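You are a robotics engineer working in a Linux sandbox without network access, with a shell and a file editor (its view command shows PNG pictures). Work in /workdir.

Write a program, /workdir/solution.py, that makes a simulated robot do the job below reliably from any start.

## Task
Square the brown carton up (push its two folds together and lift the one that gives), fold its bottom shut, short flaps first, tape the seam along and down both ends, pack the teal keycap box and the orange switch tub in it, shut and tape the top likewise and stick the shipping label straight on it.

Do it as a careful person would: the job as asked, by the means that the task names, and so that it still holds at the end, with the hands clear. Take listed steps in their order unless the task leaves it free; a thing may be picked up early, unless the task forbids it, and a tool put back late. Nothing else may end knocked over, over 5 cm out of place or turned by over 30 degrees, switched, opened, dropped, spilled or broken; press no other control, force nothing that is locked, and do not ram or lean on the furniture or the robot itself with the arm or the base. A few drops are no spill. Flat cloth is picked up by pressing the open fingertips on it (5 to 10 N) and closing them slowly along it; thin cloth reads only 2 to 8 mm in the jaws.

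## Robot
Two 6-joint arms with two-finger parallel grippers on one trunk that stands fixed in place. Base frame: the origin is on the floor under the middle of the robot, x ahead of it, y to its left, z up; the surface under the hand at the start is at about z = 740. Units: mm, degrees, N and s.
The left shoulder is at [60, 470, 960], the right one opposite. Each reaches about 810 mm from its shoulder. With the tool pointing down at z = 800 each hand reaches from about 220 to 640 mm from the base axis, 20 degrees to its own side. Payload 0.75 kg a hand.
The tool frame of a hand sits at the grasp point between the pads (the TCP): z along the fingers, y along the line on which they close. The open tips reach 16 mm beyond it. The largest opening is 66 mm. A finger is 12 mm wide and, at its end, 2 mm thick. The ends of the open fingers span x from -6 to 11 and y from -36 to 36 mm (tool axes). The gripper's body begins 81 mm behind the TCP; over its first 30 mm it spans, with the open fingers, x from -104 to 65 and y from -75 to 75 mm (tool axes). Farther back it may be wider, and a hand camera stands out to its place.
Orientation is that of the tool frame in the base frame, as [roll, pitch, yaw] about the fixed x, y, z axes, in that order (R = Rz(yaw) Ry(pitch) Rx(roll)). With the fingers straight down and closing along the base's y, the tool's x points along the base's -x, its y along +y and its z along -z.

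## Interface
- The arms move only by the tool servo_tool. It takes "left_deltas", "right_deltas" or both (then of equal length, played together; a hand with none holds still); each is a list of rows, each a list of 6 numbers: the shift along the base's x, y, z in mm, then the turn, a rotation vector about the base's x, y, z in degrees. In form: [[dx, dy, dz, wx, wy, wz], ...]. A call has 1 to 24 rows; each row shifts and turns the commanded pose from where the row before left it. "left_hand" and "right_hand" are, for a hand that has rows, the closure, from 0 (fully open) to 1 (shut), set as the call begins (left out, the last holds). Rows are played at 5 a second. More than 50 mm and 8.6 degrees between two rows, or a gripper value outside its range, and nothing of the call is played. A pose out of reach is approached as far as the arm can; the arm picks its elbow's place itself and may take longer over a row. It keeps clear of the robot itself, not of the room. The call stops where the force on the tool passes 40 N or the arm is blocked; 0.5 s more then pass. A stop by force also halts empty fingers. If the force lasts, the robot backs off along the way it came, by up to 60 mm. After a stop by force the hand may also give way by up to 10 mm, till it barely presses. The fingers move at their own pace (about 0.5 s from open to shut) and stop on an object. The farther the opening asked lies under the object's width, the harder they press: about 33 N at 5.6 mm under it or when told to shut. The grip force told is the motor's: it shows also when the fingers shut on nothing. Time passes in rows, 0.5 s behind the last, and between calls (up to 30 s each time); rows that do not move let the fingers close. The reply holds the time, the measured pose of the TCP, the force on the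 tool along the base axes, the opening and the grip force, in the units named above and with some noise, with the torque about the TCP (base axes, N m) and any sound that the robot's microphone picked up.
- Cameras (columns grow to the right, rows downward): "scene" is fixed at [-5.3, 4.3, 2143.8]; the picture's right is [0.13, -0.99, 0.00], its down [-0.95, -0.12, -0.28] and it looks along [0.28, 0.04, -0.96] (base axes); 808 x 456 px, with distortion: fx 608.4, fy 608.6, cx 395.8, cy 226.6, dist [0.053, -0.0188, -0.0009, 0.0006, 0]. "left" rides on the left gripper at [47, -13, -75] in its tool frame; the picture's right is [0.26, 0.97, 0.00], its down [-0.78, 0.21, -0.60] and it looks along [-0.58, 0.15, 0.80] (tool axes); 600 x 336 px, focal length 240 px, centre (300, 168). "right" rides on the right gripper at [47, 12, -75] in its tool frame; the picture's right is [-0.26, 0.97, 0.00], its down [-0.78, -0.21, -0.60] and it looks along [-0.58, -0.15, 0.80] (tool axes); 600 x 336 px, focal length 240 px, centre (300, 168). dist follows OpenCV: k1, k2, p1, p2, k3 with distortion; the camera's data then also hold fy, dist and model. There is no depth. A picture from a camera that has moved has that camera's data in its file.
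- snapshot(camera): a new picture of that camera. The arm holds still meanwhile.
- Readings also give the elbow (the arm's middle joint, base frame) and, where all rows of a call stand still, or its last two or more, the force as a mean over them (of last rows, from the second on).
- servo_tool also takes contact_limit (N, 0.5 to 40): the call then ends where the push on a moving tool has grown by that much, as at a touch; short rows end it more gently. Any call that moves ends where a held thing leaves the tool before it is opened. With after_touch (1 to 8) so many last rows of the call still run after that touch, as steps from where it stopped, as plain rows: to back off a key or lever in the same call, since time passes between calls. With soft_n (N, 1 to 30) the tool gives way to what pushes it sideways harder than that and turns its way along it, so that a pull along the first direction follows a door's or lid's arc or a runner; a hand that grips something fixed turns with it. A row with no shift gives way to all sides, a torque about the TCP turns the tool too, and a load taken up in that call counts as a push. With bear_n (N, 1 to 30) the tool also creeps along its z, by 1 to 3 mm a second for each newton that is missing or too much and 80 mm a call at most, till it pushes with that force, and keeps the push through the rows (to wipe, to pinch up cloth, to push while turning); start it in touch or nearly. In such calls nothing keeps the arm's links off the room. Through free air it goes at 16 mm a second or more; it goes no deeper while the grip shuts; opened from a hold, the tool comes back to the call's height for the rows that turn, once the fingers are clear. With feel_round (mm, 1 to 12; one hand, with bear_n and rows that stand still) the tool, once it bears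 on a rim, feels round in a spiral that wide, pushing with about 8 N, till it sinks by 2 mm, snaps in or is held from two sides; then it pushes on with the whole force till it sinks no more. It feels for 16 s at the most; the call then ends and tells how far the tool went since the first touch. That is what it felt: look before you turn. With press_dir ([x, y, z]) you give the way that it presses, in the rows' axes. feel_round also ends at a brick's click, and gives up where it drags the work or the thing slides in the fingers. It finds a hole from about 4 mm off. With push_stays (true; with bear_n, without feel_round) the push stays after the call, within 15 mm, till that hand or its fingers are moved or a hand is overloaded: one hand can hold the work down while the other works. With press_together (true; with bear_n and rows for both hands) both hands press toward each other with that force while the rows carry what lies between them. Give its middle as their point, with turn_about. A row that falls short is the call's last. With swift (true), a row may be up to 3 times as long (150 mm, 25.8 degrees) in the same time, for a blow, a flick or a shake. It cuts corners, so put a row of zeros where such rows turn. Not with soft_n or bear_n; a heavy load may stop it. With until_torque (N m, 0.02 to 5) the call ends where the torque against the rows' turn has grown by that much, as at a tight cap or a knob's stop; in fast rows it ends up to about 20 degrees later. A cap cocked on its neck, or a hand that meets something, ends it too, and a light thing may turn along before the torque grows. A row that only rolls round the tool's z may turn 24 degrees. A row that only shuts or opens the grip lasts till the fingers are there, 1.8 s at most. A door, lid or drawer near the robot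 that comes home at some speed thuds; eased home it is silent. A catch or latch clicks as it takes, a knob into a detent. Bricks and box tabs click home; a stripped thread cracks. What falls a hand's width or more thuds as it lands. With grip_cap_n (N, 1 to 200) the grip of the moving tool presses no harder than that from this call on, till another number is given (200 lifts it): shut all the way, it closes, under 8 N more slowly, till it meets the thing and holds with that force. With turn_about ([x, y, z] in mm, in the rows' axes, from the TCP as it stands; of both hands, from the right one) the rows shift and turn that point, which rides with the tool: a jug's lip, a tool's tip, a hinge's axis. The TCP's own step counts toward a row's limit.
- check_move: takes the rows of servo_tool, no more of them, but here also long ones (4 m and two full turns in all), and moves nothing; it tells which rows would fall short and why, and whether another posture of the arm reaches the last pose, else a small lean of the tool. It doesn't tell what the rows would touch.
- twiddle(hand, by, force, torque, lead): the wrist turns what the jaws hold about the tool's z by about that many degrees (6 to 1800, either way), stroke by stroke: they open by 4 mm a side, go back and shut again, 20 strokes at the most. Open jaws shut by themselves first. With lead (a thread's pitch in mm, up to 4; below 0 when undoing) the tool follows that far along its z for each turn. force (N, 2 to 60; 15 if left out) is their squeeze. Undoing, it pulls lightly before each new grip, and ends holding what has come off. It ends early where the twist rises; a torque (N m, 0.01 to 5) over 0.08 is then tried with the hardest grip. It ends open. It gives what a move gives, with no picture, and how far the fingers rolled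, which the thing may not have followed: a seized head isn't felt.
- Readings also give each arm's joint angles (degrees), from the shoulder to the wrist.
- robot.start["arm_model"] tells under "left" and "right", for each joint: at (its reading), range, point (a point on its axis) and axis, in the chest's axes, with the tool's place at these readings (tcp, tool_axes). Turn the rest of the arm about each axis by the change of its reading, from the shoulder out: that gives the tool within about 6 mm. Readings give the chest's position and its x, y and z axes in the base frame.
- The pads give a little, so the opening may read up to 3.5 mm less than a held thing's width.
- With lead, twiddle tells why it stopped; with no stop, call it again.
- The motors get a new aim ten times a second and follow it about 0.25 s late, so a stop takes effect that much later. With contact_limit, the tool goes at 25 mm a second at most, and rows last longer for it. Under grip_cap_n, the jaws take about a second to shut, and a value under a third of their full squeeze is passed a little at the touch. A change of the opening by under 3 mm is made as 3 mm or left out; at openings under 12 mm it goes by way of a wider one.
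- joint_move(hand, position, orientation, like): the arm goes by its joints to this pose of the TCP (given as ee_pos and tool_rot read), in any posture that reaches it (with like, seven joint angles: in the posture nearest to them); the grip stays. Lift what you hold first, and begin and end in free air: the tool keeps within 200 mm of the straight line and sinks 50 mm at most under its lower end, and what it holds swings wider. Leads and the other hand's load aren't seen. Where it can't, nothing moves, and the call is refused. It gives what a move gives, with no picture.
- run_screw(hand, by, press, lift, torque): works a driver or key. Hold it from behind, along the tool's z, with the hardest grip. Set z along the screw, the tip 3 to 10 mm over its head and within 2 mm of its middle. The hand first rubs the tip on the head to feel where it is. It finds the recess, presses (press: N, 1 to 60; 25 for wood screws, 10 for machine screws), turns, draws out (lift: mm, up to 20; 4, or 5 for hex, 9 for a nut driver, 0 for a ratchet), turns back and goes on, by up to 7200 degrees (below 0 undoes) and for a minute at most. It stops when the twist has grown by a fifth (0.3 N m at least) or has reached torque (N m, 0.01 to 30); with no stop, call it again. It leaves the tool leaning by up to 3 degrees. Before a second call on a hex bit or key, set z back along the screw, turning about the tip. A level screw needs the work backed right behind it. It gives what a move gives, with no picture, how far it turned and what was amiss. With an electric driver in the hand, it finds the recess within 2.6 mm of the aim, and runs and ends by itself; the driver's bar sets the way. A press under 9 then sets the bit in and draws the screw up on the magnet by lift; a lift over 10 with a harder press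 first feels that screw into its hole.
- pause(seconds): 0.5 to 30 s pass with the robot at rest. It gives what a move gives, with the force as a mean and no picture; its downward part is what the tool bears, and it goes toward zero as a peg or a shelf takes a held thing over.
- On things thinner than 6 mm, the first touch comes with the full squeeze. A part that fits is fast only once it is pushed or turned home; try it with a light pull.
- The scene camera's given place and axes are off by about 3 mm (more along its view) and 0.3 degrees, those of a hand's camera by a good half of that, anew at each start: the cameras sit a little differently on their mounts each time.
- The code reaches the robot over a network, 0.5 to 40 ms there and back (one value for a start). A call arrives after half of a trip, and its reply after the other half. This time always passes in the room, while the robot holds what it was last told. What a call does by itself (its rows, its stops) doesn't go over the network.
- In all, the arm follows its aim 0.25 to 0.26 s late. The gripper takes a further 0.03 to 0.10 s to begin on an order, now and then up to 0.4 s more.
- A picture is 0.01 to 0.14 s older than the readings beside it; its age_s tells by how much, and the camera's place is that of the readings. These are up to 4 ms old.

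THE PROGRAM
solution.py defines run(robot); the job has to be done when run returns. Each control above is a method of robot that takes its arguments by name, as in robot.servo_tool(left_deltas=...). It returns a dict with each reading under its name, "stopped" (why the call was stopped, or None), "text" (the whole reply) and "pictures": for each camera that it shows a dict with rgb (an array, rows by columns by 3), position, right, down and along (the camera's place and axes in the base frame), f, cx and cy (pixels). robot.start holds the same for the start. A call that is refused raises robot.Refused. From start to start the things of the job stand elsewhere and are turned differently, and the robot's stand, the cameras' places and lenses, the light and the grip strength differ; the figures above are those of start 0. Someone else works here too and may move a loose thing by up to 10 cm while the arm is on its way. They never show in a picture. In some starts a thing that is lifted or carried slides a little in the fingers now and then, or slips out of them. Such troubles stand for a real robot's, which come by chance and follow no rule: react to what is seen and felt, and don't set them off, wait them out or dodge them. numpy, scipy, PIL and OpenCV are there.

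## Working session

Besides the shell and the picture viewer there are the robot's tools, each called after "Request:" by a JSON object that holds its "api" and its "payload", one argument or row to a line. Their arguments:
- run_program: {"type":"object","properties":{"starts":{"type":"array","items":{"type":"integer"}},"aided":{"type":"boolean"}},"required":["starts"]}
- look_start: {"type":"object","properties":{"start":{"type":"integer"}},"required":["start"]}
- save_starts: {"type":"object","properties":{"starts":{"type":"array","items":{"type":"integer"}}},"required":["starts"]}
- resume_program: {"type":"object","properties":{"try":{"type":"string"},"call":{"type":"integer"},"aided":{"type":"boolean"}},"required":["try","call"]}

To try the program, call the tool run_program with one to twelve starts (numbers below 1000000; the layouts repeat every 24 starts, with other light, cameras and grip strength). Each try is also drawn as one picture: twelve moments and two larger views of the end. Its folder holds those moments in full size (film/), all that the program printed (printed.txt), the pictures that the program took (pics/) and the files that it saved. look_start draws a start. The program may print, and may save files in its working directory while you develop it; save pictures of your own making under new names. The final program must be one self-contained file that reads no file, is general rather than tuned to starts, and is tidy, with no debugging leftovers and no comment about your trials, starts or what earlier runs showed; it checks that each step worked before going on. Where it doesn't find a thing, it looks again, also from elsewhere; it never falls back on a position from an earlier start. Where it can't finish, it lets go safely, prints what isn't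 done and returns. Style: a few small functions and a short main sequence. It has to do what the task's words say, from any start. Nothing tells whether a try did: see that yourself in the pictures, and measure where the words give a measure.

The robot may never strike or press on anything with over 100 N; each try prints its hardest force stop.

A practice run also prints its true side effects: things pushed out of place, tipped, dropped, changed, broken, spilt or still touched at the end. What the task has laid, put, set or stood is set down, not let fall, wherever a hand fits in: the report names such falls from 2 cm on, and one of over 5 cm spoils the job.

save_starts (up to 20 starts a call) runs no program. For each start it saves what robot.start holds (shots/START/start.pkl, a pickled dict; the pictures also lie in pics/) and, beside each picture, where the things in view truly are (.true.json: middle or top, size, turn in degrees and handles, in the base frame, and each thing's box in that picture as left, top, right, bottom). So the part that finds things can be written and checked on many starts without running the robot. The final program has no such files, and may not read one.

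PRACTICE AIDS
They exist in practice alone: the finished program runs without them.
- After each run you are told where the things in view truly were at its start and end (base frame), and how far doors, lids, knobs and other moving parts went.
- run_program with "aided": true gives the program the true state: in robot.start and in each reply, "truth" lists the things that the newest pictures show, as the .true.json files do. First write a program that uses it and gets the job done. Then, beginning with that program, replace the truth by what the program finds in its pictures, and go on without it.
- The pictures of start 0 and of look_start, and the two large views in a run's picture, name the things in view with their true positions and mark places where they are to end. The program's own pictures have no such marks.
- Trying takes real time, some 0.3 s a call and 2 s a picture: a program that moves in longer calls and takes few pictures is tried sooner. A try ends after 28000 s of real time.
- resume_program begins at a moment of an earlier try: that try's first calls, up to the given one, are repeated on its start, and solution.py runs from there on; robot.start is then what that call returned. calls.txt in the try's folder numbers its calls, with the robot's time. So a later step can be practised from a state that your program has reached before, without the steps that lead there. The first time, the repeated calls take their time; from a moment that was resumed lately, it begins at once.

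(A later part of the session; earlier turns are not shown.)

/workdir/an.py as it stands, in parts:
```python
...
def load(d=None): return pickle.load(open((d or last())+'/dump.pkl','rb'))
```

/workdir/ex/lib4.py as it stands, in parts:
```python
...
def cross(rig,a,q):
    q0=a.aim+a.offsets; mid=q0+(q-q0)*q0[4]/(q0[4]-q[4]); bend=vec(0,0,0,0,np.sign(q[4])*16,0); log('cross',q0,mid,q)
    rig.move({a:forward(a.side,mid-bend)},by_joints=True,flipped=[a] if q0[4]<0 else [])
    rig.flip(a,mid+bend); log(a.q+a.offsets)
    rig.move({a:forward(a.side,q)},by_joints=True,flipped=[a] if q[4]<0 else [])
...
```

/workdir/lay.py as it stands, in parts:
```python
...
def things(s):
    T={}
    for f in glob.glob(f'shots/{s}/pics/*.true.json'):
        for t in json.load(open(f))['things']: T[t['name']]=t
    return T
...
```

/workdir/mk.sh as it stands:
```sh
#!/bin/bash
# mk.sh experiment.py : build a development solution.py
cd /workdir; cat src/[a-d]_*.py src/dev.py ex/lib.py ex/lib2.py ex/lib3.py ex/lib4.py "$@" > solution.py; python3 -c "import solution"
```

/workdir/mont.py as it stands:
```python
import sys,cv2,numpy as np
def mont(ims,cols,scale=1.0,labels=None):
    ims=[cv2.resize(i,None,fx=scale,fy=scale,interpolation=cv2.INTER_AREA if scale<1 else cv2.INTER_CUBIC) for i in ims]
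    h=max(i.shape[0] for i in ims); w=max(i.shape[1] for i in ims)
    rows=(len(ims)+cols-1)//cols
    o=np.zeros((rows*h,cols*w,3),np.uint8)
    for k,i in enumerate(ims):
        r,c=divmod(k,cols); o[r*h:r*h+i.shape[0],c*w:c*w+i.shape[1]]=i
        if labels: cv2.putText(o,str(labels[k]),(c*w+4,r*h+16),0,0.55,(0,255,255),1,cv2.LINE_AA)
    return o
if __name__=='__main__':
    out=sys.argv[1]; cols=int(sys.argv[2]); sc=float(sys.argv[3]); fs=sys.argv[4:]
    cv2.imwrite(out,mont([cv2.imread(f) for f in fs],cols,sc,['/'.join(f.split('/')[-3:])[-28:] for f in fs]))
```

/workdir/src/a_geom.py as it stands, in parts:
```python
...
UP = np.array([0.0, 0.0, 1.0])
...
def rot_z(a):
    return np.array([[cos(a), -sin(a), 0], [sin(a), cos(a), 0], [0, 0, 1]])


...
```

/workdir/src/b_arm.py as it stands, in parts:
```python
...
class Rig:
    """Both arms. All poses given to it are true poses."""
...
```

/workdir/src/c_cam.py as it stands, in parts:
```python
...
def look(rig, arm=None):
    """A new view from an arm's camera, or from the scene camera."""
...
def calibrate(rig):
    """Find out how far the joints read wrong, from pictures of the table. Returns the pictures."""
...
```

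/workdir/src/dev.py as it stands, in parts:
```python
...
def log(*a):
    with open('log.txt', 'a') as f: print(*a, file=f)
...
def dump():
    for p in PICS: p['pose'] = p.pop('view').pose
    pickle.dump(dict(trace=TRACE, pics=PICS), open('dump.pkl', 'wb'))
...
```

```bash
cd /workdir; cat ex/lib.py ex/lib2.py ex/lib3.py ex/e15.py ex/e24.py
```

```text
def best(arm, Ts):
    return max(Ts, key=lambda T: min(room(arm.side, T), 25) - 0.01 * abs(joints(arm.side, T)[5]))
def grasps(arm, p, closing, tilts=(0, 10, 20, 30, 40)):
    for t in tilts:
        c = [pose(p, rot(unit(closing) * t * s) @ aim(-UP, np.array(closing) * f)) for s in (1, -1) for f in (1, -1)]
        c = [T for T in c if room(arm.side, T) > 10 and room(arm.side, shifted(T, 100 * UP)) > 5]
        if c: return min(c, key=lambda T: abs(joints(arm.side, T)[5]))
def carry(rig, arm, G, H):
    rig.move({arm: shifted(G, 110 * UP)}, by_joints=True, grips={arm: 66}); rig.move({arm: shifted(G, 50 * UP)}); rig.settle(arm)
    rig.move({arm: G}, step=15); rig.grip({arm: 0}); rig.move({arm: shifted(G, 100 * UP)})
    rig.move({arm: shifted(H, 100 * UP)}, by_joints=True); rig.move({arm: shifted(H, 0 * UP)}, step=15); rig.grip({arm: 66}); rig.move({arm: shifted(H, 110 * UP)})
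def aside(rig, robot):
    R = rig.right
    t = robot.known['teal keycap box']; G = grasps(R, vec(*t['centre'][:2], 762), rot_z(t['yaw'])[:, 1])
    carry(rig, R, G, pose((450, -340, 762), rot_z(wrap(-t['yaw'], 180)) @ G[:3, :3]))
    t = robot.known['orange switch tub']; p = vec(*t['centre'][:2], 785); G = grasps(R, p, np.cross(UP, unit((p - shoulder(-1)) * [1, 1, 0])))
    carry(rig, R, G, pose((500, -420, 785), G[:3, :3]))
def drag(rig,robot,goal,yaw):
    L,R=rig.arms
    c,u,v=cframe(robot); F=pose(c,rot_z(heading(u))); G=pose(goal,rot_z(yaw))
    H=tipat([75,0,12],aim(-UP,[-1,0,0]))
    rig.move({L:shifted(F@H,60*UP)},by_joints=True); rig.move({L:shifted(F@H,8*UP)}); rig.settle(L)
    rig.move({L:shifted(F@H,-6*UP)},step=6)
    rig.move({L:shifted(G@H,-6*UP)},step=15,turn=4); rig.move({L:shifted(G@H,80*UP)})
def need(robot,name,lo,hi=999):
    if not lo<=robot.known['brown carton '+name]['now']<=hi: raise Failed(name)
def frame_of(robot):
    c,u,v=cframe(robot); return pose(c,rot_z(heading(u)))
def wall_frame(robot):
    t=robot.known['brown carton']; return pose((*t['centre'][:2],TABLE),rot_z(t['yaw']))
def hand(F, point, along, closing, tip=(2.5,0,16)):
    axes=aim(along,closing)
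    return F@pose(np.array(point,float)-axes@tip,axes)
def force(F,*f): return F[:3,:3]@vec(*f)
TIP=vec(2.5,0,16); PAD=vec(2.5,-33,16)
def stop_pose(F,gap,z,tilt=25): return hand(F,(-107-gap,0,z),(sin(tilt),0,-cos(tilt)),(-1,0,0))
def lift_pose(F,rad,th,z):
    late=max(0,th-30)/60; tilt=20-13*late
    return hand(F,(105+rad*cos(th),0,rad*sin(th)+z*(1-late)),(-sin(tilt),.55*late,-cos(tilt)),(-1,0,0),PAD)
def tips(rig): return np.array([apply(rig.left.pose,TIP),apply(rig.right.pose,PAD)])
def square_up(rig,F,want=vec(3.0,8),push=21,finish=True):
    L,R=rig.arms
    both=lambda gap,z,f=0,down=0,th=0,rad=149,tilt=25:{L:(stop_pose(F,gap,z[0],tilt),force(F,f,0,-down)),R:(lift_pose(F,rad+gap,th,z[1]),force(F,-f,0,-down))}
    rig.move(both(16,(90,90)),by_joints=True,grips={L:0,R:66}); rig.move(both(16,(10,10)))
    rig.move(both(16,(-3,-3),0,2),step=5); floor=tips(rig)[:,2]; z=floor-TABLE+want; log('floor',floor)
    for attempt in range(5):
        rig.move(both(12,z+10)); rig.move(both(6,z),step=5); rig.move(both(0,z,3),step=4)
        rig.move(both(0,z,push)); miss=floor+want-tips(rig)[:,2]; span=np.linalg.norm(np.diff(tips(rig),axis=0)); log('miss',miss,'span',round(span,1))
        if np.abs(miss).max()<1.8:
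            rig.move(both(0,z,push,th=9),step=5,batch=1)
            for th,f in ((16,push*.8),(28,push*.5)): rig.move(both(0,z,f,th=th,rad=147,tilt=25+th/4),step=10,batch=1)
            gain=span-np.linalg.norm(np.diff(tips(rig),axis=0)); log('gain',round(gain,1),rig.robot.known['brown carton left wall']['now'])
            if 5<gain<25: break
            rig.move(both(0,z,5),step=10)
        else: z=z+miss
        rig.move(both(0,z)); rig.move(both(12,z+2),step=6)
    else: raise Failed('square')
    way=[both(0,z,f,th=th,rad=rad,tilt=25+th/4) for th,rad,f in [(45,145,5),(60,145,3),(75,145,2),(90,146,2)]]
    rig.follow({a:[w[a] for w in way] for a in rig.arms},step=8)
    rig.move({R:(lift_pose(F,140,90,0),force(F,-2,0,-12))})
    rig.move({L:stop_pose(F,35,70,48)})
def lock(rig,F):
    L,R=rig.arms
    def arc(ph,rad=52,z=45):
        a=5+ph/4.5
        return hand(F,(-105+rad*sin(ph)-7*cos(ph),-45-rad*cos(ph)-7*sin(ph),z),(cos(a)*sin(60),sin(a)*sin(60),-cos(60)),(-1,0,0))
    rig.move({L:shifted(arc(0),force(F,-30,0,40))},by_joints=True); rig.move({L:shifted(arc(0),force(F,-12,0,0))})
    rig.follow({L:[(arc(p),3*force(F,cos(p),sin(p),0)*min(1,p/30)) for p in range(0,91,15)]},step=10,batch=6)
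    look(rig)
    rig.follow({L:[arc(60),arc(30),arc(10),shifted(arc(0),force(F,-30,0,40))]},step=15)
    rig.move({R:shifted(R.pose,force(F,10,0,20))},step=8); rig.move({R:shifted(R.pose,force(F,40,0,50))})
def steer(rig,F,G):
    L,R=rig.arms
    def tip(F,arm,z):
        p=apply(F,(-30 if arm is L else 180,0,z)); r=unit((p-shoulder(arm.side))*[1,1,0])
        return hand(np.eye(4),p,r*sin(15)-UP*cos(15),np.cross(UP,r))
    rig.move({a:tip(F,a,70) for a in rig.arms},by_joints=True,grips={L:0,R:0})
    rig.move({a:tip(F,a,16) for a in rig.arms}); rig.move({a:(tip(F,a,8),-5*UP) for a in rig.arms},step=5)
    row=difference(F,G)
    rig.follow({a:[(tip(stepped(F,row*k/4),a,8),-5*UP+2*unit(tip(G,a,8)[:3,3]-tip(F,a,8)[:3,3])) for k in range(1,5)] for a in rig.arms},step=10)
    rig.move({a:tip(G,a,70) for a in rig.arms})
ROLLER=vec(142,-51,30)
def gun_frame(robot):
    t=robot.known['blue tape gun']; return pose((*t['centre'][:2],TABLE),rot_z(t['yaw']))
def gun_at(centre,d,a):
    x=-cos(a)*UP-sin(a)*d; z=np.cross(UP,d); R=np.stack([x,np.cross(z,x),z],1)
    return pose(np.array(centre,float)-R@ROLLER,R)
def gun_grip(flip,x=-35,z=26,tilt=0): return pose((x,-17,z),rot_y(tilt)@aim(-UP,(0,flip,0)))
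def peekpose(arm,eye,at):
    z=unit(np.array(at,float)-eye); x=unit(np.cross(z,UP))
    return max((camlook(arm,np.array(eye,float),at,rot(z*r)@x) for r in range(0,360,15)),key=lambda T:min(room(arm.side,T),25)+.02*T[2,3]-3*T[2,0])
def gunstate(rig):
    t=rig.robot.known['blue tape gun']; log('GUN',*[t[k] for k in ('centre','yaw','tilt','handles')], {n:v for n,v in rig.robot.known.items() if 'tape' in n and 'gun' not in n})
def gun_true(robot):
    t=robot.known['blue tape gun']; return np.array(t['centre']),np.array(t['handles'][0])
def grip_true(rig,H):
    """slip about the closing axis from the truth"""
    c,h=gun_true(rig.robot); T=rig.left.pose
    f=lambda p:(apply(T@inverse(pose((0,0,0),rot_y(p[0])))@inverse(shifted(H,(p[1],0,p[2]))),[(0,0,29),(-93,-17,29)])-[c,h]).ravel()
    r=least_squares(lambda p:np.r_[f(p),p[1]*.3,p[2]*.3],[0,0,0]); log('slip',r.x,r.fun); p=r.x
    return shifted(H,(p[1],0,p[2]))@pose((0,0,0),rot_y(p[0]))
def main(robot):
    rig=devrig(robot); L,R=rig.arms; look(rig)
    def at(S,tilt,gap=0,f=0,z=0,spin=0,depth=40):
        return {a:(S@tip_at(vec(0,a.side*(77+gap),z-depth),rot_y(spin+(180 if a is L else 0))@aim((0,-a.side,0),(1,0,0))@rot_y(-tilt)),-a.side*f*S[:3,1]) for a in rig.arms}
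    for tilt,spin in ((15,30),(0,30),(8,30),(0,0),(30,30)):
        look(rig); S=walls_frame(robot,170,0); log('TILT',tilt,spin)
        rig.move(at(S,tilt,15,spin=spin)); rig.move(at(S,tilt,0,10,spin=spin),step=8); rig.move(at(S,tilt,0,10,20,spin=spin),step=8); rig.wait(2)
        rig.move(at(S,tilt,0,10,0,spin=spin),step=8); rig.move(at(S,tilt,15,spin=spin))
def main(robot):
    rig=devrig(robot); L,R=rig.arms; look(rig); S,H,P=X['S'],X['H'],X['P']
    E=shifted(P@inverse(H),-6*UP); log(E); body=block(S,(-109,-79,-98),(109,79,0))
    at=lambda k,z=0,x=0:E@shifted(H,(86-86*cos(k)+x,0,86*sin(k)+z))
    rig.move({R:shifted(R.target,40*UP)}); rig.move({R:at(44,40)},by_joints=True); rig.move({R:at(44,12)}); rig.settle(R); look(rig); labelstate(rig)
    watch(rig,L,apply(E,(0,0,20)),260,(35,50),blocks=hand_blocks(P)+hand_blocks(at(44,12))+[body]); labelstate(rig)
    for k in (44,30,18,6):
        rig.move({R:at(k)},step=5); look(rig,L); labelstate(rig)
    p=apply(E,(28,0,0)); A=best_axes(L,[p,p+40*UP],[[body]+hand_blocks(P)]*2,tilts=(10,20,30,40))
    rig.move({L:tip_at(p+60*UP,A)},by_joints=True,grips={L:0}); rig.move({L:tip_at(p+10*UP,A)}); rig.move({L:(tip_at(p,A),-8*UP)},step=5); look(rig); labelstate(rig)
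    rig.grip({R:12}); look(rig,R); labelstate(rig)
    rig.move({R:at(6,4,-40)},step=5); look(rig,R); labelstate(rig); rig.move({R:at(6,60,-70)}); park(rig,R); look(rig); labelstate(rig)
    for x,y in ((-38,0),(-38,26),(0,26),(38,26),(38,-26),(0,-26),(-38,-26),(0,0)):
        rig.move({L:shifted(L.target,15*UP)}); p=apply(E,(x,y,0)); rig.move({L:tip_at(p+15*UP,A)}); rig.move({L:(tip_at(p,A),-8*UP)},step=6)
    rig.move({L:shifted(L.target,80*UP)}); watch(rig,L,apply(E,(0,0,0)),220,(0,20)); watch(rig,L,apply(E,(0,0,0)),200,(60,70),blocks=[body]); labelstate(rig)
    rig.move({L:spy(rig,L,apply(S,(170,170,40)),apply(S,(105,0,-20)))},by_joints=True); look(rig,L); park(rig); look(rig)
```

```bash
cd /workdir; cat ex/lib4.py
```

```text
LENGTH,WIDTH,HEIGHT,FLAP=210,150,91,74
def stand_frame(robot,rim,az=35):
    t=robot.known['brown carton inside']; return pose((*t['top'][:2],TABLE+rim),rot_z(az+wrap(t['yaw']-az,180)))
def hinge(S,way,half): return S@pose(axes=rot_z(way))@pose((half+2,0,0))
def flap_block(H,width,angle): return block(H@pose(axes=rot_y(-angle)),(-2,-width/2,0),(2,width/2,FLAP))
def carton_blocks(S,short,long):
    out=[]
    for way,half,width,angle in ((0,105,146,short),(180,105,146,short),(90,75,210,long),(270,75,210,long)):
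        H=hinge(S,way,half); out+=[block(H,(-2,-width/2,-170),(2,width/2,0)),flap_block(H,width,angle)]
    return out
def roll(rig,B,half,spin,turn,lift,E,squeeze=8):
    """B: frame between the hands, x from left to right"""
    way=[B]+[shifted(B,lift*UP)@pose(axes=rot_x(turn*k/6)) for k in range(7)]+[shifted(E,15*UP)]
    grip={}
    for a in rig.arms:
        opts=[hand(np.eye(4),(-a.side*half,0,0),(a.side,0,0),rot_x(spin+s)@UP) for s in (0,180)]
        grip[a]=inverse(B)@best_poses(a,[[C@H for C in way+[E]] for H in opts],[[]]*10,66)[0]
    at=lambda C,gap,f=0:{a:(C@shifted(grip[a],(-a.side*gap,0,0)),force(C,a.side*f,0,0)) for a in rig.arms}
    rig.move(at(shifted(B,110*UP),45),by_joints=True,grips={a:66 for a in rig.arms}); rig.move(at(B,45))
    rig.move(at(B,0),step=8); rig.move(at(B,0,squeeze))
    rig.follow({a:[at(C,0,squeeze)[a] for C in way[1:]] for a in rig.arms},step=15,turn=6); look(rig)
    rig.move(at(shifted(E,-2*UP),0,squeeze),step=5); rig.move(at(E,6),step=5); rig.move(at(E,50),step=12); rig.move(at(shifted(E,100*UP),55)); look(rig)
def walls_frame(robot,rim,az):
    l,r=[vec(*robot.known['brown carton %s wall'%n]['centre']) for n in ('left','right')]; c=(l+r)/2; log('walls',l,r)
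    return pose((*c[:2],TABLE+rim),rot_z(az+wrap(heading(l-r)-az,180)))
def swivel(rig,arm,S,G,way=90,depth=35):
    path=[stepped(S,difference(S,G)*k/4) for k in range(5)]
    opts=[hinge(np.eye(4),way,75)@pose((0,0,FLAP-depth),rot_x(t)@aim(-UP,(s,0,0))) for s in (1,-1) for t in (-20,0,20)]
    P=best_poses(arm,[[shifted(S@H,70*UP)]+[C@H for C in path] for H in opts],[[]]*6,50)
    rig.move({arm:P[0]},by_joints=True,grips={arm:50}); rig.move({arm:P[1]},step=15); rig.grip({arm:0})
    rig.follow({arm:P[2:]},step=12); rig.grip({arm:40}); rig.move({arm:shifted(P[-1],70*UP)})
def on_flap(H,angle,radius=52,along=0,off=4): return apply(H@pose(axes=rot_y(-angle)),(off,along,radius))
def flap_force(H,angle,f): return -f*(H[:3,:3]@rot_y(-angle))[:,0]

def fold(rig,S,long,until,begin=0,radius=50,other=0,push=4):
    H={a:hinge(S,(90 if long else 0)+90-90*a.side,75 if long else 105) for a in rig.arms}
    def spot(a,axes,angle,off=4,z=0):
        return tip_at(on_flap(H[a],angle,radius,0,off)+z*UP,rot(H[a][:3,1]*-.17*(angle-45))@axes)
    axes={}
    for a in rig.arms:
        key=((begin+until)/2,begin,until); mid=block(H[a],(-400,-300,0),(-(73 if long else 103),300,400))
        axes[a]=best_poses(a,[[spot(a,x,k) for k in key]+[spot(a,x,begin,30,40),spot(a,x,60,25,40)] for x in leaning()],[carton_blocks(S,*((other,k) if long else (k,other)))+[mid] for k in key]+[[],[]])[0][:3,:3]
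    at=lambda angle,off=4,z=0,f=0:{a:(spot(a,axes[a],angle,off,z),flap_force(H[a],angle,f)) for a in rig.arms}
    rig.move(at(begin,30,40),by_joints=True,grips={a:0 for a in rig.arms}); rig.move(at(begin,28))
    rig.follow({a:[at(k,4,0,push*min(1,k/30))[a] for k in np.linspace(begin,until,10)] for a in rig.arms},step=10,batch=5)
    if long: rig.move(at(until,4,0,push+4))
    look(rig)
    rig.move(at(80,25),step=10); rig.move(at(60,25,40)); look(rig)
def take_gun(rig):
    L=rig.left; G=gun_frame(rig.robot); H=gun_grip(-1,z=24); T=G@H
    T=next(U for U in (pose(T[:3,3],rot_z(k)@T[:3,:3]) for k in (0,2,-2,4,-4,6,-6,8,-8,10,-10)) if room(1,U)>4); X['gunT']=T
    rig.move({L:shifted(T,100*UP)},by_joints=True,grips={L:50}); rig.move({L:shifted(T,40*UP)}); rig.settle(L)
    rig.move({L:T},step=10); rig.grip({L:0})
    L.load,L.load_at=4.0,apply(inverse(H),(20,0,28)); L.push_at=apply(inverse(H),ROLLER)
    look(rig,L); grip_true(rig,H); rig.move({L:shifted(T,100*UP)},step=12); look(rig); grip_true(rig,H); look(rig,L); rig.wait(5); look(rig); grip_true(rig,H)
    return H
def gun_to_start(rig,S,H):
    L=rig.left; d=S[:3,0]
    rig.move({L:forward(1,vec(10,-5,105,0,55,-160))},by_joints=True)
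    p=apply(S,(-150,0,0)); look(rig); grip_true(rig,H); cross(rig,L,joints(1,gun_at((*p[:2],1005),d,0)@H,True)); log(L.q); look(rig); grip_true(rig,H)
    rig.move({L:gun_at(p-45*UP,d,-15)@H})


def hold(rig,S,push=12):
    R=rig.right
    body=block(S,(-105,-75,-170),(105,75,0)); G=gun_at(apply(S,(-90,0,12)),S[:3,0],-22); gun=block(G,(-153,-60,0),(150,60,58))
    opts=[(x,rot_y(180-t)) for x in (0,20,40,60) for t in (10,15,20,25,30,35)]
    P=best_poses(R,[[S@tip_at(vec(x,0,z),A) for z in (0,70)] for x,A in opts],[[body,gun],[body]],66)
    rig.move({R:P[1]},by_joints=True,grips={R:66}); rig.move({R:shifted(P[0],55*UP)}); rig.settle(R)
    rig.move({R:(shifted(P[0],20*UP),-push*.6*UP)},step=6); rig.move({R:(P[0],-push*UP)},step=6,grips={R:56})
    return P[0]
def pin(rig,S,p,obstacles,push=10):
    R=rig.right; body=block(S,(-105,-75,-170),(105,75,0)); p=apply(S,p)
    A=best_axes(R,[p,p+40*UP],[[body]+obstacles,obstacles],tilts=(20,30,40,45))
    rig.move({R:tip_at(p+40*UP,A)},by_joints=True,grips={R:0}); rig.move({R:(tip_at(p,A),-push*UP)},step=10)
def gun_go(rig,S,H,g,step=6):
    L=rig.left; d=S[:3,0]
    for k in g:
        x,z,a,fx,fz=(list(k)+[0,0])[:5]
        rig.move({L:(gun_at(apply(S,(x,0,z)),d,a)@H,fx*d+fz*UP)},step=step); T=inverse(S)@L.pose@inverse(H); log('  want',k,'roller',apply(T,ROLLER).round(),'a',round(heading((-T[2,0],-T[0,0]))),'blade',apply(T,(131,-26,30)).round())
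def spy(rig,arm,eye,at):
    z=unit(np.array(at,float)-eye); x=unit(np.cross(z,UP)); c=[]
    for r in range(0,360,15):
        right=rot(z*r)@x; T=camlook(arm,np.array(eye,float),eye+rot(right*-17)@z,right)
        c.append((min(room(arm.side,T),20,clearances(arm,66,T[None],FURNITURE)[0])+.02*T[2,3],T))
    return max(c,key=lambda k:k[0])[1]

def gun_back(rig,T):
    L=rig.left
    cross(rig,L,vec(10,-5,105,0,55,-160))
    rig.move({L:shifted(T,100*UP)},by_joints=True); rig.move({L:shifted(T,15*UP)}); L.load=0; rig.move({L:T},step=5)
    rig.grip({L:50}); rig.move({L:shifted(T,100*UP)}); L.push_at=np.zeros(3)
def turn_over(rig,S,E,squeeze=9,depth=62):
    """S: rim frame of the upside-down carton; E: where its bottom is to be"""
    B=S@pose((0,0,-depth)); end=E@pose((0,0,depth)); mid=pose(end[:3,3]*[1,1,0]+(TABLE+175)*UP,end[:3,:3]); body=block(S,(-105,-75,-170),(105,75,0))
    def path(arm,way,spin,steep):
        at=lambda C,k,tilt,gap=0,f=0:(C@pose(axes=rot_y(way*k))@tip_at(vec(0,arm.side*(75+gap),0),rot_y(spin)@aim((0,-arm.side,0),(1,0,0))@rot_y(tilt)),-arm.side*f*C[:3,1])
        t=steep
        return ([at(shifted(B,120*UP),0,steep,40),at(B,0,steep,35),at(B,0,steep,8),at(B,0,steep),at(B,0,steep,0,squeeze),at(shifted(B,30*UP),0,steep,0,squeeze)]
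            +[at(mid,k,t*cos(k),0,squeeze) for k in np.arange(0,181,22.5)]
            +[at(shifted(end,12*UP),180,-t,0,squeeze),at(shifted(end,-2*UP),180,-t,0,squeeze),at(end,180,-t,6),at(end,180,-t,40),at(shifted(end,130*UP),180,-t,50)])
    plan={}
    for a in rig.arms:
        opts=[path(a,-1,spin,steep) for spin in range(0,360,15) for steep in (-12,12)]
        C=[[T for T,_ in o] for o in opts]; P=best_poses(a,C,[[body] if i==3 else [] for i in range(len(C[0]))],66)
        plan[a]=[(T,f) for T,(_,f) in zip(P,opts[0])]
    part=lambda i,j:{a:plan[a][i:j] for a in rig.arms}
    rig.follow(part(0,1),by_joints=True,grips={a:66 for a in rig.arms}); rig.follow(part(1,3)); rig.follow(part(3,5),step=5); look(rig)
    rig.follow(part(5,16),step=15,turn=6,batch=12); look(rig); rig.follow(part(16,18),step=5); rig.follow(part(18,20),step=15); look(rig)
def spread(rig,S,until=-85,radius=56,push=4):
    H={a:hinge(S,180-90*a.side,75) for a in rig.arms}
    spot=lambda a,A,angle,off=-4,z=0:tip_at(on_flap(H[a],angle,radius,0,off)+z*UP,A)
    axes={}
    for a in rig.arms:
        mid=block(H[a],(-400,-300,0),(-68,300,400))
        axes[a]=best_poses(a,[[spot(a,x,0,-18),spot(a,x,until),spot(a,x,0,-18,50)] for x in leaning((10,20,30))],[carton_blocks(S,0,k)[:4]+[mid] for k in (0,until)]+[[mid]])[0][:3,:3]
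    at=lambda angle,off=-4,z=0,f=0:{a:(spot(a,axes[a],angle,off,z),flap_force(H[a],angle,-f)) for a in rig.arms}
    rig.move(at(0,-18,50),by_joints=True,grips={a:0 for a in rig.arms}); rig.move(at(0,-18))
    rig.follow({a:[at(k,-4,0,push*min(1,-k/30))[a] for k in np.linspace(0,until,8)] for a in rig.arms},step=10,batch=5); look(rig)
    rig.move(at(until/2,-20),step=10); rig.move(at(until/2,-20,60))

def open_blocks(S,short,long):
    out=[]
    for way,half,width,angle,z in ((0,105,146,short,92),(180,105,146,short,92),(90,75,214,long,96),(270,75,214,long,96)):
        H=hinge(S@pose((0,0,z)),way,half); out+=[block(H,(-2,-width/2,-z),(2,width/2,0)),flap_block(H,width,angle)]
    return out
def pack(rig,arm,picks,places,grasps,S,width):
    B=open_blocks(S,0,-38); opts=[]
    for H in grasps:
        for A in picks:
            if room(arm.side,A@H)<12: continue
            for G in places: opts.append([G@H,shifted(G@H,50*UP),shifted(G@H,170*UP),A@H,shifted(A@H,170*UP)])
    P=best_poses(arm,opts,[B,B,[],[],[]],width+10)
    rig.move({arm:shifted(P[3],90*UP)},by_joints=True,grips={arm:66}); rig.move({arm:shifted(P[3],35*UP)}); rig.settle(arm)
    rig.move({arm:P[3]},step=10); rig.grip({arm:0}); rig.move({arm:P[4]}); rig.move({arm:P[2]},by_joints=True); rig.settle(arm); look(rig)
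    rig.move({arm:shifted(P[0],25*UP)},step=15); rig.settle(arm); rig.move({arm:P[0]},step=6); look(rig); rig.grip({arm:width+9}); rig.move({arm:P[2]},step=15)
def pack_all(rig,S):
    R=rig.right; K=rig.robot.known
    t=K['teal keycap box']; top=lambda t,h,a:pose((*t['centre'][:2],TABLE+h),rot_z(a))
    pack(rig,R,[top(t,32,t['yaw']+a) for a in (0,180)],[S@pose((x,-22,10+32+3),rot_x(-8)@rot_z(a)) for x in (-20,0,20) for a in (0,180)],
        [tip_at(vec(g,0,-17),rot_y(180+k)) for g in (-20,0,20) for k in (-20,-10,0,10)],S,50)
    t=K['orange switch tub']
    pack(rig,R,[top(t,62,a) for a in range(0,360,30)],[S@pose((0,40,10+62),rot_z(a)) for a in (75,90,105,255,270,285)],[pose((0,0,-12),rot_y(180+k)) for k in (-20,-10,0,10)],S,54)

def tuck(rig,S,long=0,r=48):
    L,R=rig.arms; H={L:hinge(S,0,105),R:hinge(S,180,105)}; ax={}
    spot=lambda a,A,k,off=0,z=0:tip_at(on_flap(H[a],k,r+max(0,60-k)/6,0,off+4+max(0,45-k)/4)+z*UP,A)
    for a in rig.arms:
        mid=block(H[a],(-400,-300,0),(-107,300,400))
        ax[a]=best_poses(a,[[spot(a,A,k) for k in (100,150,0)]+[spot(a,A,0,15,35)] for A in leaning((10,20,28))],[carton_blocks(S,k,long)[4:]+[mid] for k in (90,150)]+[[],[]])[0][:3,:3]
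    at=lambda k,off=0,f=0,z=0:{a:(spot(a,ax[a],k,off,z),flap_force(H[a],k,f)) for a in rig.arms}
    rig.move(at(0,15,0,35),by_joints=True,grips={L:0,R:0}); rig.move(at(0,15))
    rig.follow({a:[at(k,f=4*min(1,k/30))[a] for k in np.linspace(0,150,11)] for a in rig.arms},step=10,batch=6); rig.wait(0.5); look(rig)
    rig.follow({a:[at(k,6)[a] for k in np.linspace(140,70,3)] for a in rig.arms},step=15); rig.move(at(70,6,0,80))

def pusher(rig,S,a,begin,until=95,radius=55,extra=[]):
    H=hinge(S,180-90*a.side,75)
    spot=lambda axes,angle,off=0,z=0:tip_at(on_flap(H,angle,radius+max(0,-angle)/8,0,off+4+max(0,-angle)/8)+z*UP,rot(H[:3,1]*-.2*(angle-45))@axes)
    key=(45,begin,until); mid=block(H,(-400,-300,0),(-77,300,400))
    A=best_poses(a,[[spot(x,k) for k in key]+[spot(x,begin,30),spot(x,60,25,40)] for x in leaning()],[carton_blocks(S,90,k)+[mid]+extra for k in key]+[extra,extra])[0][:3,:3]
    return lambda angle,off=0,z=0,f=0:(spot(A,angle,off,z),flap_force(H,angle,f))
def fold_long(rig,S,begins,until=95,push=7):
    at={a:pusher(rig,S,a,begins[a]) for a in rig.arms}
    rig.move({a:at[a](begins[a],45,60) for a in at},by_joints=True,grips={a:0 for a in rig.arms}); rig.move({a:at[a](begins[a],25) for a in at})
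    rig.follow({a:[at[a](begins[a]+k*(until-begins[a]),f=push*k) for k in np.linspace(0,1,8)] for a in at},step=10,batch=5)
    rig.move({a:at[a](until,f=push+4) for a in at}); look(rig)
    rig.move({a:at[a](80,25) for a in at},step=10); rig.move({a:at[a](60,25,40) for a in at})
def start_long(rig,S,spread=0,lean=42,names=('front top','back top')):
    L,R=rig.arms; HA=hinge(S,270,75); far=hinge(shifted(S,-4*UP),0,105)
    def grip(angle,spin,back=0,inward=0,skew=50): return HA@pose(axes=rot_y(-angle))@tip_at(vec(-inward,-56-back*sin(skew),10+back*cos(skew)),aim((0,sin(skew),-cos(skew)),(spin,0,0)))
    spin=max((1,-1),key=lambda s:-grip(0,s)[2,0]); log('pinch',[(joints(-1,grip(k,spin)).round(),clearances(R,4,grip(k,spin)[None],FURNITURE).round()) for k in (spread,0,lean)])
    P=grip(lean,spin)
    A=best_axes(L,[on_flap(far,95,50,8),on_flap(far,60,50,8,15)+50*UP],[carton_blocks(S,95,0)[4:6]+[flap_block(HA,214,lean)]+hand_blocks(P),[]],tilts=(10,20,28))
    hold=lambda k,off=4,z=0:tip_at(on_flap(far,k,50,8,off)+z*UP,A)
    first=max(spread,-15)
    rig.move({L:hold(60,15,50),R:shifted(grip(first,spin,0,5),90*UP)},by_joints=True,grips={L:0,R:56}); rig.settle(R)
    rig.follow({L:[hold(60,15),hold(80),(hold(97),-1.5*UP)],R:[shifted(grip(first,spin,0,5),40*UP),shifted(grip(first,spin,0,5),15*UP),grip(first,spin)]},step=10); look(rig)
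    rig.grip({R:0}); look(rig)
    if R.opening<1.5: raise Failed('no pinch')
    rig.follow({R:[grip(k,spin) for k in np.linspace(first,lean,5)]},step=10,turn=4,batch=3); look(rig)
    if max(rig.robot.known['brown carton %s flap'%n].get('now',0) for n in names)<30: raise Failed('no lean')
    at=pusher(rig,S,L,spread,extra=hand_blocks(P))
    rig.move({L:hold(90,4,100)}); rig.move({L:at(spread,45,70)},by_joints=True); rig.move({L:at(spread,25)})
    rig.follow({L:[at(spread+k*(95-spread),f=7*min(1,2*k)) for k in np.linspace(0,1,9)]},step=10,batch=5); look(rig)
    rig.move({L:at(80,25)},step=10); rig.move({L:at(60,25,40)})
    rig.move({R:grip(18,spin)},turn=4); rig.grip({R:24}); rig.move({R:grip(18,spin,110)}); look(rig)

def raise_long(rig,S,until=6):
    at={a:pusher(rig,S,a,-38,until) for a in rig.arms}
    rig.move({a:at[a](-38,45,60) for a in at},by_joints=True,grips={a:0 for a in rig.arms}); rig.move({a:at[a](-38,25) for a in at})
    rig.follow({a:[at[a](-38+k*(until+38),f=4*k) for k in np.linspace(0,1,5)] for a in at},step=10)
    rig.move({a:at[a](0,30) for a in at}); rig.move({a:at[a](0,30,70) for a in at})

def cross(rig,a,q):
    q0=a.aim+a.offsets; mid=q0+(q-q0)*q0[4]/(q0[4]-q[4]); bend=vec(0,0,0,0,np.sign(q[4])*16,0); log('cross',q0,mid,q)
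    rig.move({a:forward(a.side,mid-bend)},by_joints=True,flipped=[a] if q0[4]<0 else [])
    rig.flip(a,mid+bend); log(a.q+a.offsets)
    rig.move({a:forward(a.side,q)},by_joints=True,flipped=[a] if q[4]<0 else [])
def tape(rig,S,H):
    L,R=rig.arms; rig.heard=''
    P=hold(rig,S,20); look(rig); S=walls_frame(rig.robot,S[2,3]-TABLE,27); gun_go(rig,S,H,[(-128,-42,-15)]); look(rig); H=grip_true(rig,H); gun_go(rig,S,H,[(-128,-42,-15)])
    for yaw in (0,3,-3,6,-6):
        gun_go(rig,S@pose((-121,0,0),rot_z(yaw))@pose((121,0,0)),H,[(-118,-42,-15,4)])
        if rig.heard: break
    else: raise Failed('no catch')
    log('CAUGHT',yaw); S2=S@pose((-121,0,0),rot_z(yaw))@pose((121,0,0))
    gun_go(rig,S2,H,[(-117,-20,-15,3.5,3),(-117,0,-15,3,3)]); gun_go(rig,S,H,[(-113,11,-20,2,2),(-103,15,-22,1,0),(-85,12,-22,1,-6)]); look(rig); grip_true(rig,H)
    rig.move({R:shifted(P,60*UP)},step=12); rig.move({R:shifted(P,60*UP-170*S[:3,1])})
    gun_go(rig,S,H,[(-40,12,-15,1,-10),(20,12,0,1,-10),(80,12,0,1,-10)],step=10); look(rig); grip_true(rig,H)
    G=gun_at(apply(S,(80,0,12)),S[:3,0],0); pin(rig,S,(-50,-45,0),[block(G,(-153,-60,0),(150,60,58))]+hand_blocks(G@H))
    gun_go(rig,S,H,[(100,12,15,1,-8),(118,13,35,1,-3),(130,0,55),(130,-42,60),(120,-42,60,-3),(119,-50,58,-3)]+[(119,-50,a,-3,0) for a in (42,36,30)]+[(150,-50,35),(160,90,10)]); look(rig)
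    rig.move({R:shifted(R.pose,60*UP)}); park(rig,R)
def watch(rig,arm,at,dist=260,tilts=(0,20,35),ways=range(0,360,30),blocks=[]):
    c=[]
    for t in tilts:
        for w in ways:
            A=rot_z(w)@rot_y(180-t)
            for r in range(0,360,30):
                B=A@rot_z(r); c.append([camlook(arm,np.array(at,float)-dist*B[:,2],np.array(at,float)-dist*B[:,2]+rot(B[:,0]*-15)@B[:,2],B[:,0])])
    T=best_poses(arm,c,[blocks],66)[0]; rig.move({arm:T},by_joints=True,grips={arm:66}); rig.wait(.5); return look(rig,arm)
def take_label(rig,S):
    R=rig.right; t=rig.robot.known['shipping label']; F=pose(t['centre'],rot_z(t['yaw']+90)); X['F']=F
    feeder=block(F,(-26,-60,-75),(92,60,0)); body=block(S,(-109,-79,-98),(109,79,0))
    opts=[tip_at(vec(-36,y,0),rot_z(k)@rot_y(t)@aim((1,0,0),(0,0,s))) for y,ks in ((0,(-20,0,20)),(-22,(20,35,50))) for k in ks for t in (25,30,35) for s in (1,-1)]
    back=lambda T,d:T@pose((0,0,-d))
    P=best_poses(R,[[F@H,back(F@H,45),S@pose((0,0,6),rot_z(e))@H,back(S@pose((0,0,6),rot_z(e))@H,40)] for H in opts for e in (0,180)],[[body]]*4,14)
    H=inverse(F)@P[0]; log('H',H)
    rig.move({R:shifted(P[1],70*UP)},by_joints=True,grips={R:22}); rig.move({R:P[1]}); rig.settle(R); look(rig,R)
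    rig.move({R:P[0]},step=6); rig.settle(R); look(rig,R); rig.grip({R:0}); look(rig,R); labelstate(rig)
    for k in range(1,5):
        rig.move({R:shifted(P[0],force(F,-8*k,0,20*k))},step=6); look(rig); labelstate(rig)
    look(rig,R)
    return H,P[2]
def labelstate(rig): log('LABEL',rig.robot.known['shipping label'])
```

View /workdir/start0/pics/000_scene.png

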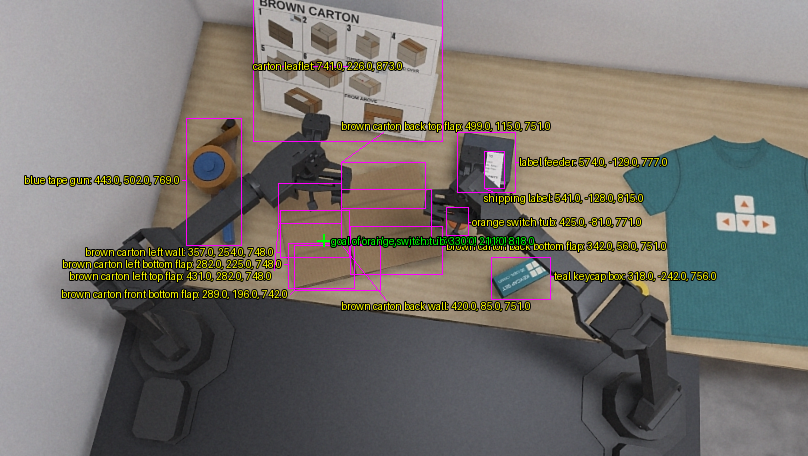

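```bash
cd /workdir; cat an.py lay.py sh.py; ls -la --time-style=full-iso runs | tail -8; ls runs/065*; tail -3 runs/065*/calls.txt | cut -c1-200; python3 -c "
import json
for t in json.load(open('shots/9/pics/000_scene.true.json'))['things'] if isinstance(json.load(open('shots/9/pics/000_scene.true.json')),dict) else json.load(open('shots/9/pics/000_scene.true.json')): print({k:v for k,v in t.items() if k!='box'})"
```

```text
import sys,pickle,glob,cv2,numpy as np
exec(open('/workdir/src/a_geom.py').read())
np.set_printoptions(suppress=True, linewidth=200, precision=1)
from mont import mont
def campose(P):
    u,_,vt=np.linalg.svd(np.stack([P['right'],P['down'],P['along']],1)); return pose(P['position'],u@vt)
def proj(P,T,X):
    c=apply(inverse(T),X); z=np.maximum(c[...,2],1e-3); x=c[...,0]/z; y=c[...,1]/z
    if 'dist' in P:
        k1,k2,p1,p2,k3=P['dist']; r=np.minimum(x*x+y*y,2); g=1+k1*r+k2*r*r+k3*r**3
        x,y=x*g+2*p1*x*y+p2*(r+2*x*x),y*g+p1*(r+2*y*y)+2*p2*x*y
    return np.stack([x*P['f']+P['cx'],y*P.get('fy',P['f'])+P['cy']],-1)
def rect(P,T,F,x0,x1,y0,y1,z,res,grid=10):
    xs=np.arange(x0,x1,res); ys=np.arange(y1,y0,-res)
    X=np.stack(list(np.meshgrid(xs,ys))+[np.full((len(ys),len(xs)),float(z))],-1)
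    uv=proj(P,T,apply(F,X)).astype(np.float32)
    im=cv2.remap(P['rgb'][...,::-1],uv[...,0],uv[...,1],cv2.INTER_CUBIC); im=(255*(im/255.)**.6).astype(np.uint8)
    if grid:
        for x in range(int(np.ceil(x0/grid))*grid,x1,grid):
            for y in range(int(np.ceil(y0/grid))*grid,y1,grid): cv2.circle(im,(int((x-x0)/res),int((y1-y)/res)),1,(0,255,0),-1)
            if x%(2*grid)==0: cv2.putText(im,str(x),(int((x-x0)/res)-8,12),0,.4,(0,0,255))
        for y in range(int(np.ceil(y0/grid))*grid,y1,grid):
            if y%(2*grid)==0: cv2.putText(im,str(y),(0,int((y1-y)/res)+4),0,.4,(0,0,255))
    return im
def last(n=1): return sorted(glob.glob('/workdir/runs/*'))[-n]
def load(d=None): return pickle.load(open((d or last())+'/dump.pkl','rb'))
from an import *
import json
def things(s):
    T={}
    for f in glob.glob(f'shots/{s}/pics/*.true.json'):
        for t in json.load(open(f))['things']: T[t['name']]=t
    return T
if __name__=='__main__':
  o=[]
  for s in range(24):
    st=pickle.load(open(f'shots/{s}/start.pkl','rb')); P=st['pictures']['scene']; T=things(s)
    im=rect(P,campose(P),pose((0,0,0),rot_z(-90)),-700,520,120,800,740,3.6,0)
    px=lambda p:(int((700-p[1])/3.6),int((800-p[0])/3.6))
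    def box(c,sz,yaw,col):
        R=rot_z(yaw)[:2,:2]; cv2.polylines(im,[np.array([px(np.array(c[:2])+R@(np.array(sz[:2])/2*k)) for k in([1,1],[1,-1],[-1,-1],[-1,1])])],True,col,1)
    for n,col in(('teal keycap box',(255,255,0)),('orange switch tub',(0,128,255)),('label feeder',(0,0,0)),('shipping label',(255,255,255)),('blue tape gun',(255,0,0))):
        if n in T: box(T[n]['centre'],T[n]['size'],T[n]['yaw'],col)
    t=T['brown carton inside']; u=rot_z(t['yaw'])[:,0]; v=np.cross(UP,u); c=np.array(t['top'])+40*v
    box(c+75*u,(360,241),t['yaw'],(0,0,255)); cv2.circle(im,px(c+255*u),4,(0,255,0),-1); cv2.circle(im,px((380,0)),3,(255,0,255),-1)
    o.append(im); print(s,(c+75*u)[:2].round(),t['yaw'],end=' | ')
  cv2.imwrite('v/a.png',mont(o,5,1,list(range(24))))
  print(things(0)['blue tape gun'])
# sh.py first last [cols scale] : montage of pictures of the latest run
from an import *
import os
if os.path.exists("v/a.png"): os.remove("v/a.png")
D=load(os.environ.get('RUN')); a=sys.argv[1:]
idx=eval('list(range(len(D["pics"])))[%s]'%a[0]) if ':' in a[0] else eval('[%s]'%a[0])
cols=int(a[1]) if len(a)>1 else 3; sc=float(a[2]) if len(a)>2 else 0.9
o=[]
for i in idx:
    p=D['pics'][i]; im=p['rgb'][...,::-1]
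    if p['cam']=='scene':
        P=dict(f=p['focal'][0],cx=p['centre'][0],cy=p['centre'][1]); c=proj(P,p['pose'],vec(400,130,860)); k=P['f']/np.linalg.norm(p['pose'][:3,3]-[400,130,860])*float(os.environ.get('Z',1.5))
        im=cv2.warpAffine(im,np.array([[k,0,c[0]-300*k],[0,k,c[1]-168*k]]),(600,336),flags=cv2.INTER_CUBIC|cv2.WARP_INVERSE_MAP)
    o.append((255*(im/255.)**.75).astype(np.uint8))
cv2.imwrite('v/a.png',mont(o,cols,sc,['%d %s #%d'%(i,D['pics'][i]['cam'],D['pics'][i]['call']) for i in idx]))
drwxr-xr-x  4 agent agent 4096 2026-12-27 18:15:04.882661156 +0000 058_start9
drwxr-xr-x  4 agent agent 4096 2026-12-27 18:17:46.262653909 +0000 059_start9
drwxr-xr-x  4 agent agent 4096 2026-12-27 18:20:27.582646664 +0000 060_start9
drwxr-xr-x  4 agent agent 4096 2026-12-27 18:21:46.770643108 +0000 061_start9
drwxr-xr-x  4 agent agent 4096 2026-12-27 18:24:52.418634771 +0000 062_start9
drwxr-xr-x  4 agent agent 4096 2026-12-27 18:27:31.442627629 +0000 063_start9
drwxr-xr-x  4 agent agent 4096 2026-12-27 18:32:22.690614550 +0000 064_start9
drwxr-xr-x  4 agent agent 4096 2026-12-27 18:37:03.370601945 +0000 065_start9
calls.txt
dump.pkl
film
film.png
log.txt
pics
printed.txt
solution.py
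634 1019.9 s snapshot
635 1024.7 s servo_tool
636 1024.7 s snapshot
{'name': 'teal keycap box', 'centre': [364.0, -174.0, 756.0], 'size': [130.0, 50.0, 32.0], 'yaw': 49.0, 'tilt': 0, 'foot_top_z': [740.0, 772.0]}
{'name': 'brown carton inside', 'top': [472.0, 248.0, 818.0], 'size': [198.0, 138.0], 'yaw': -95.0}
{'name': 'orange switch tub', 'centre': [513.0, -202.0, 771.0], 'size': [54.0, 54.0, 62.0], 'yaw': -179.0, 'tilt': 0, 'foot_top_z': [740.0, 802.0]}
{'name': 'shipping label', 'centre': [604.0, -105.0, 815.0], 'size': [76.0, 100.0, 0.0], 'yaw': -90.0, 'tilt': 0, 'foot_top_z': [814.0, 816.0]}
{'name': 'brown carton right bottom flap', 'centre': [417.0, 72.0, 744.0], 'handles': [[389.0, 99.0, 744.0]], 'moves': 'turns', 'axis': [0.08, 1.0, -0.03], 'pivot': [455.0, 69.0, 744.0], 'now': -0.0, 'shut_open': [90.0, 0.0]}
{'name': 'brown carton back bottom flap', 'centre': [415.0, 103.0, 751.0], 'handles': [[383.0, 71.0, 751.0]], 'moves': 'turns', 'axis': [-0.08, -1.0, 0.0], 'pivot': [453.0, 99.0, 751.0], 'now': 0.0, 'shut_open': [90.0, 0.0]}
{'name': 'brown carton front bottom flap', 'centre': [428.0, 252.0, 742.0], 'handles': [[401.0, 288.0, 742.0]], 'moves': 'turns', 'axis': [0.08, 1.0, 0.0], 'pivot': [466.0, 249.0, 742.0], 'now': 0.0, 'shut_open': [90.0, 0.0]}
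{'name': 'brown carton left bottom flap', 'centre': [434.0, 282.0, 748.0], 'handles': [[402.0, 260.0, 749.0]], 'moves': 'turns', 'axis': [-0.08, -1.0, 0.03], 'pivot': [472.0, 279.0, 748.0], 'now': 0.0, 'shut_open': [90.0, 0.0]}
{'name': 'brown carton back wall', 'centre': [499.0, 96.0, 751.0], 'moves': 'turns', 'axis': [-1.0, 0.08, 0.0], 'pivot': [490.0, -9.0, 749.0], 'now': 178.0, 'shut_open': [90.0, 0.0]}
{'name': 'label feeder', 'centre': [637.0, -105.0, 777.0], 'size': [120.0, 118.0, 75.0], 'yaw': -90.0, 'tilt': 0, 'foot_top_z': [740.0, 815.0]}
{'name': 'brown carton left wall', 'centre': [514.0, 275.0, 748.0], 'moves': 'turns', 'axis': [-1.0, 0.08, 0.0], 'pivot': [508.0, 200.0, 749.0], 'now': 2.0, 'shut_open': [90.0, 0.0]}
{'name': 'brown carton back top flap', 'centre': [583.0, 89.0, 751.0], 'handles': [[612.0, 86.0, 751.0]], 'moves': 'turns', 'axis': [0.08, 1.0, 0.0], 'pivot': [544.0, 92.0, 751.0], 'now': 0.0, 'shut_open': [90.0, 0.0]}
{'name': 'brown carton front top flap', 'centre': [595.0, 238.0, 742.0], 'handles': [[624.0, 236.0, 742.0]], 'moves': 'turns', 'axis': [-0.08, -1.0, 0.0], 'pivot': [557.0, 241.0, 742.0], 'now': 0.0, 'shut_open': [90.0, 0.0]}
{'name': 'brown carton left top flap', 'centre': [593.0, 269.0, 748.0], 'handles': [[623.0, 266.0, 748.0]], 'moves': 'turns', 'axis': [0.08, 1.0, -0.03], 'pivot': [555.0, 272.0, 748.0], 'now': 0.0, 'shut_open': [90.0, 0.0]}
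```

```bash
cd /workdir; cat > ex/c0.py <<'E'
def main(robot):
    import time; t=time.process_time()
    rig=Rig(robot); calibrate(rig); pickle.dump(([(a.offsets, a.mount) for a in rig.arms], rig.scene_mount), open('cal.pkl', 'wb'))
    log('cal', [(a.offsets.round(2).tolist(), a.mount[:3, 3]) for a in rig.arms], time.process_time()-t); look(rig)
E
./mk.sh ex/c0.py; python3 - <<'E'
from lay import *
for s in range(24):
    T=things(s); t=T['brown carton inside']; u=rot_z(t['yaw'])[:,0]; v=np.cross(UP,u); c=np.array(t['top'])+40*v+75*u
    f=lambda n:'%d,%d,%d'%(*T[n]['centre'][:2],T[n]['yaw']) if n in T else '-'
    print(s,'C%d,%d,%d'%(*c[:2],t['yaw']),'K',f('teal keycap box'),'T',f('orange switch tub'),'F',f('label feeder'),'G',f('blue tape gun'),'L',f('carton leaflet'))
print({n:(t.get('size'),t.get('tilt')) for s in range(24) for n,t in things(s).items() if 'carton ' not in n or 'leaf' in n})
E
```

```text
0 C394,155,-69 K 318,-242,125 T 425,-81,-147 F 574,-129,-92 G 443,502,17 L 741,226,-94
1 C420,140,-52 K 372,-166,71 T 308,-17,157 F 592,-118,-72 G - L -
2 C519,271,-174 K 480,35,-98 T 355,76,87 F 637,-105,-90 G 480,489,10 L -
3 C396,196,-114 K 319,-69,-81 T 424,-154,-77 F 630,9,-110 G 448,527,15 L -
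4 C490,220,-54 K 411,-232,-144 T 457,-50,177 F - G 504,537,11 L -
5 C439,301,-120 K 340,-69,139 T 363,65,155 F 578,13,-103 G 438,599,14 L -
6 C362,298,-73 K 399,-127,-76 T 393,6,-75 F 589,58,-102 G 419,613,11 L 757,372,-94
7 C446,195,-90 K 325,-173,81 T 390,-36,-117 F 587,-105,-90 G 430,489,10 L 825,195,-90
8 C472,169,14 K 301,-158,91 T 465,-48,-63 F 613,-97,-91 G - L -
9 C505,169,-95 K 364,-174,49 T 513,-202,-179 F 637,-105,-90 G - L -
10 C523,327,8 K 337,-155,-174 T 354,69,-106 F 600,81,-71 G 467,554,2 L -
11 C411,129,-59 K 320,-137,-95 T 428,-144,175 F 587,-81,-74 G 443,512,11 L -
12 C463,197,-78 K 316,-106,72 T 435,-69,76 F 632,-60,-109 G 514,509,-2 L -
13 C374,168,-117 K 337,-137,-83 T 558,171,93 F 459,-110,-75 G 426,514,10 L -
14 C401,217,-74 K 321,-122,-93 T 413,-47,-21 F 604,3,-82 G 461,559,19 L -
15 C446,195,-90 K 335,-184,76 T 347,-42,-75 F 587,-105,-90 G 430,489,10 L -
16 C432,211,-98 K 484,-77,62 T 389,-237,82 F - G 481,506,9 L -
17 C490,319,-116 K 444,-55,119 T 290,111,81 F 624,110,-55 G 526,642,1 L -
18 C459,282,-169 K 400,-98,60 T 465,99,-159 F 620,38,-125 G 529,584,17 L -
19 C483,274,177 K 389,-135,84 T 480,-195,-23 F 637,-105,-90 G 480,489,10 L -
20 C496,195,-90 K 423,-168,127 T 459,-53,-77 F - G 480,489,10 L -
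21 C338,95,-104 K 306,-192,-114 T 571,59,-167 F 528,-130,-106 G 428,496,15 L 734,209,-93
22 C483,226,-3 K 348,-174,-177 T 312,53,-82 F 577,-93,-56 G 490,500,0 L 796,203,-94
23 C534,234,-99 K 342,-166,-14 T 433,7,118 F - G 481,548,8 L -
{'teal keycap box': ([130.0, 50.0, 32.0], 0), 'orange switch tub': ([54.0, 54.0, 62.0], 0), 'shipping label': ([76.0, 100.0, 0.0], 0), 'label feeder': ([120.0, 118.0, 75.0], 0), 'blue tape gun': ([307.0, 125.0, 58.0], 0), 'carton leaflet': ([420.0, 193.0, 265.0], 0), 'brown carton': ([210.0, 91.0, 4.0], 0), 'sticker roll': ([52.0, 52.0, 25.0], 0)}
```

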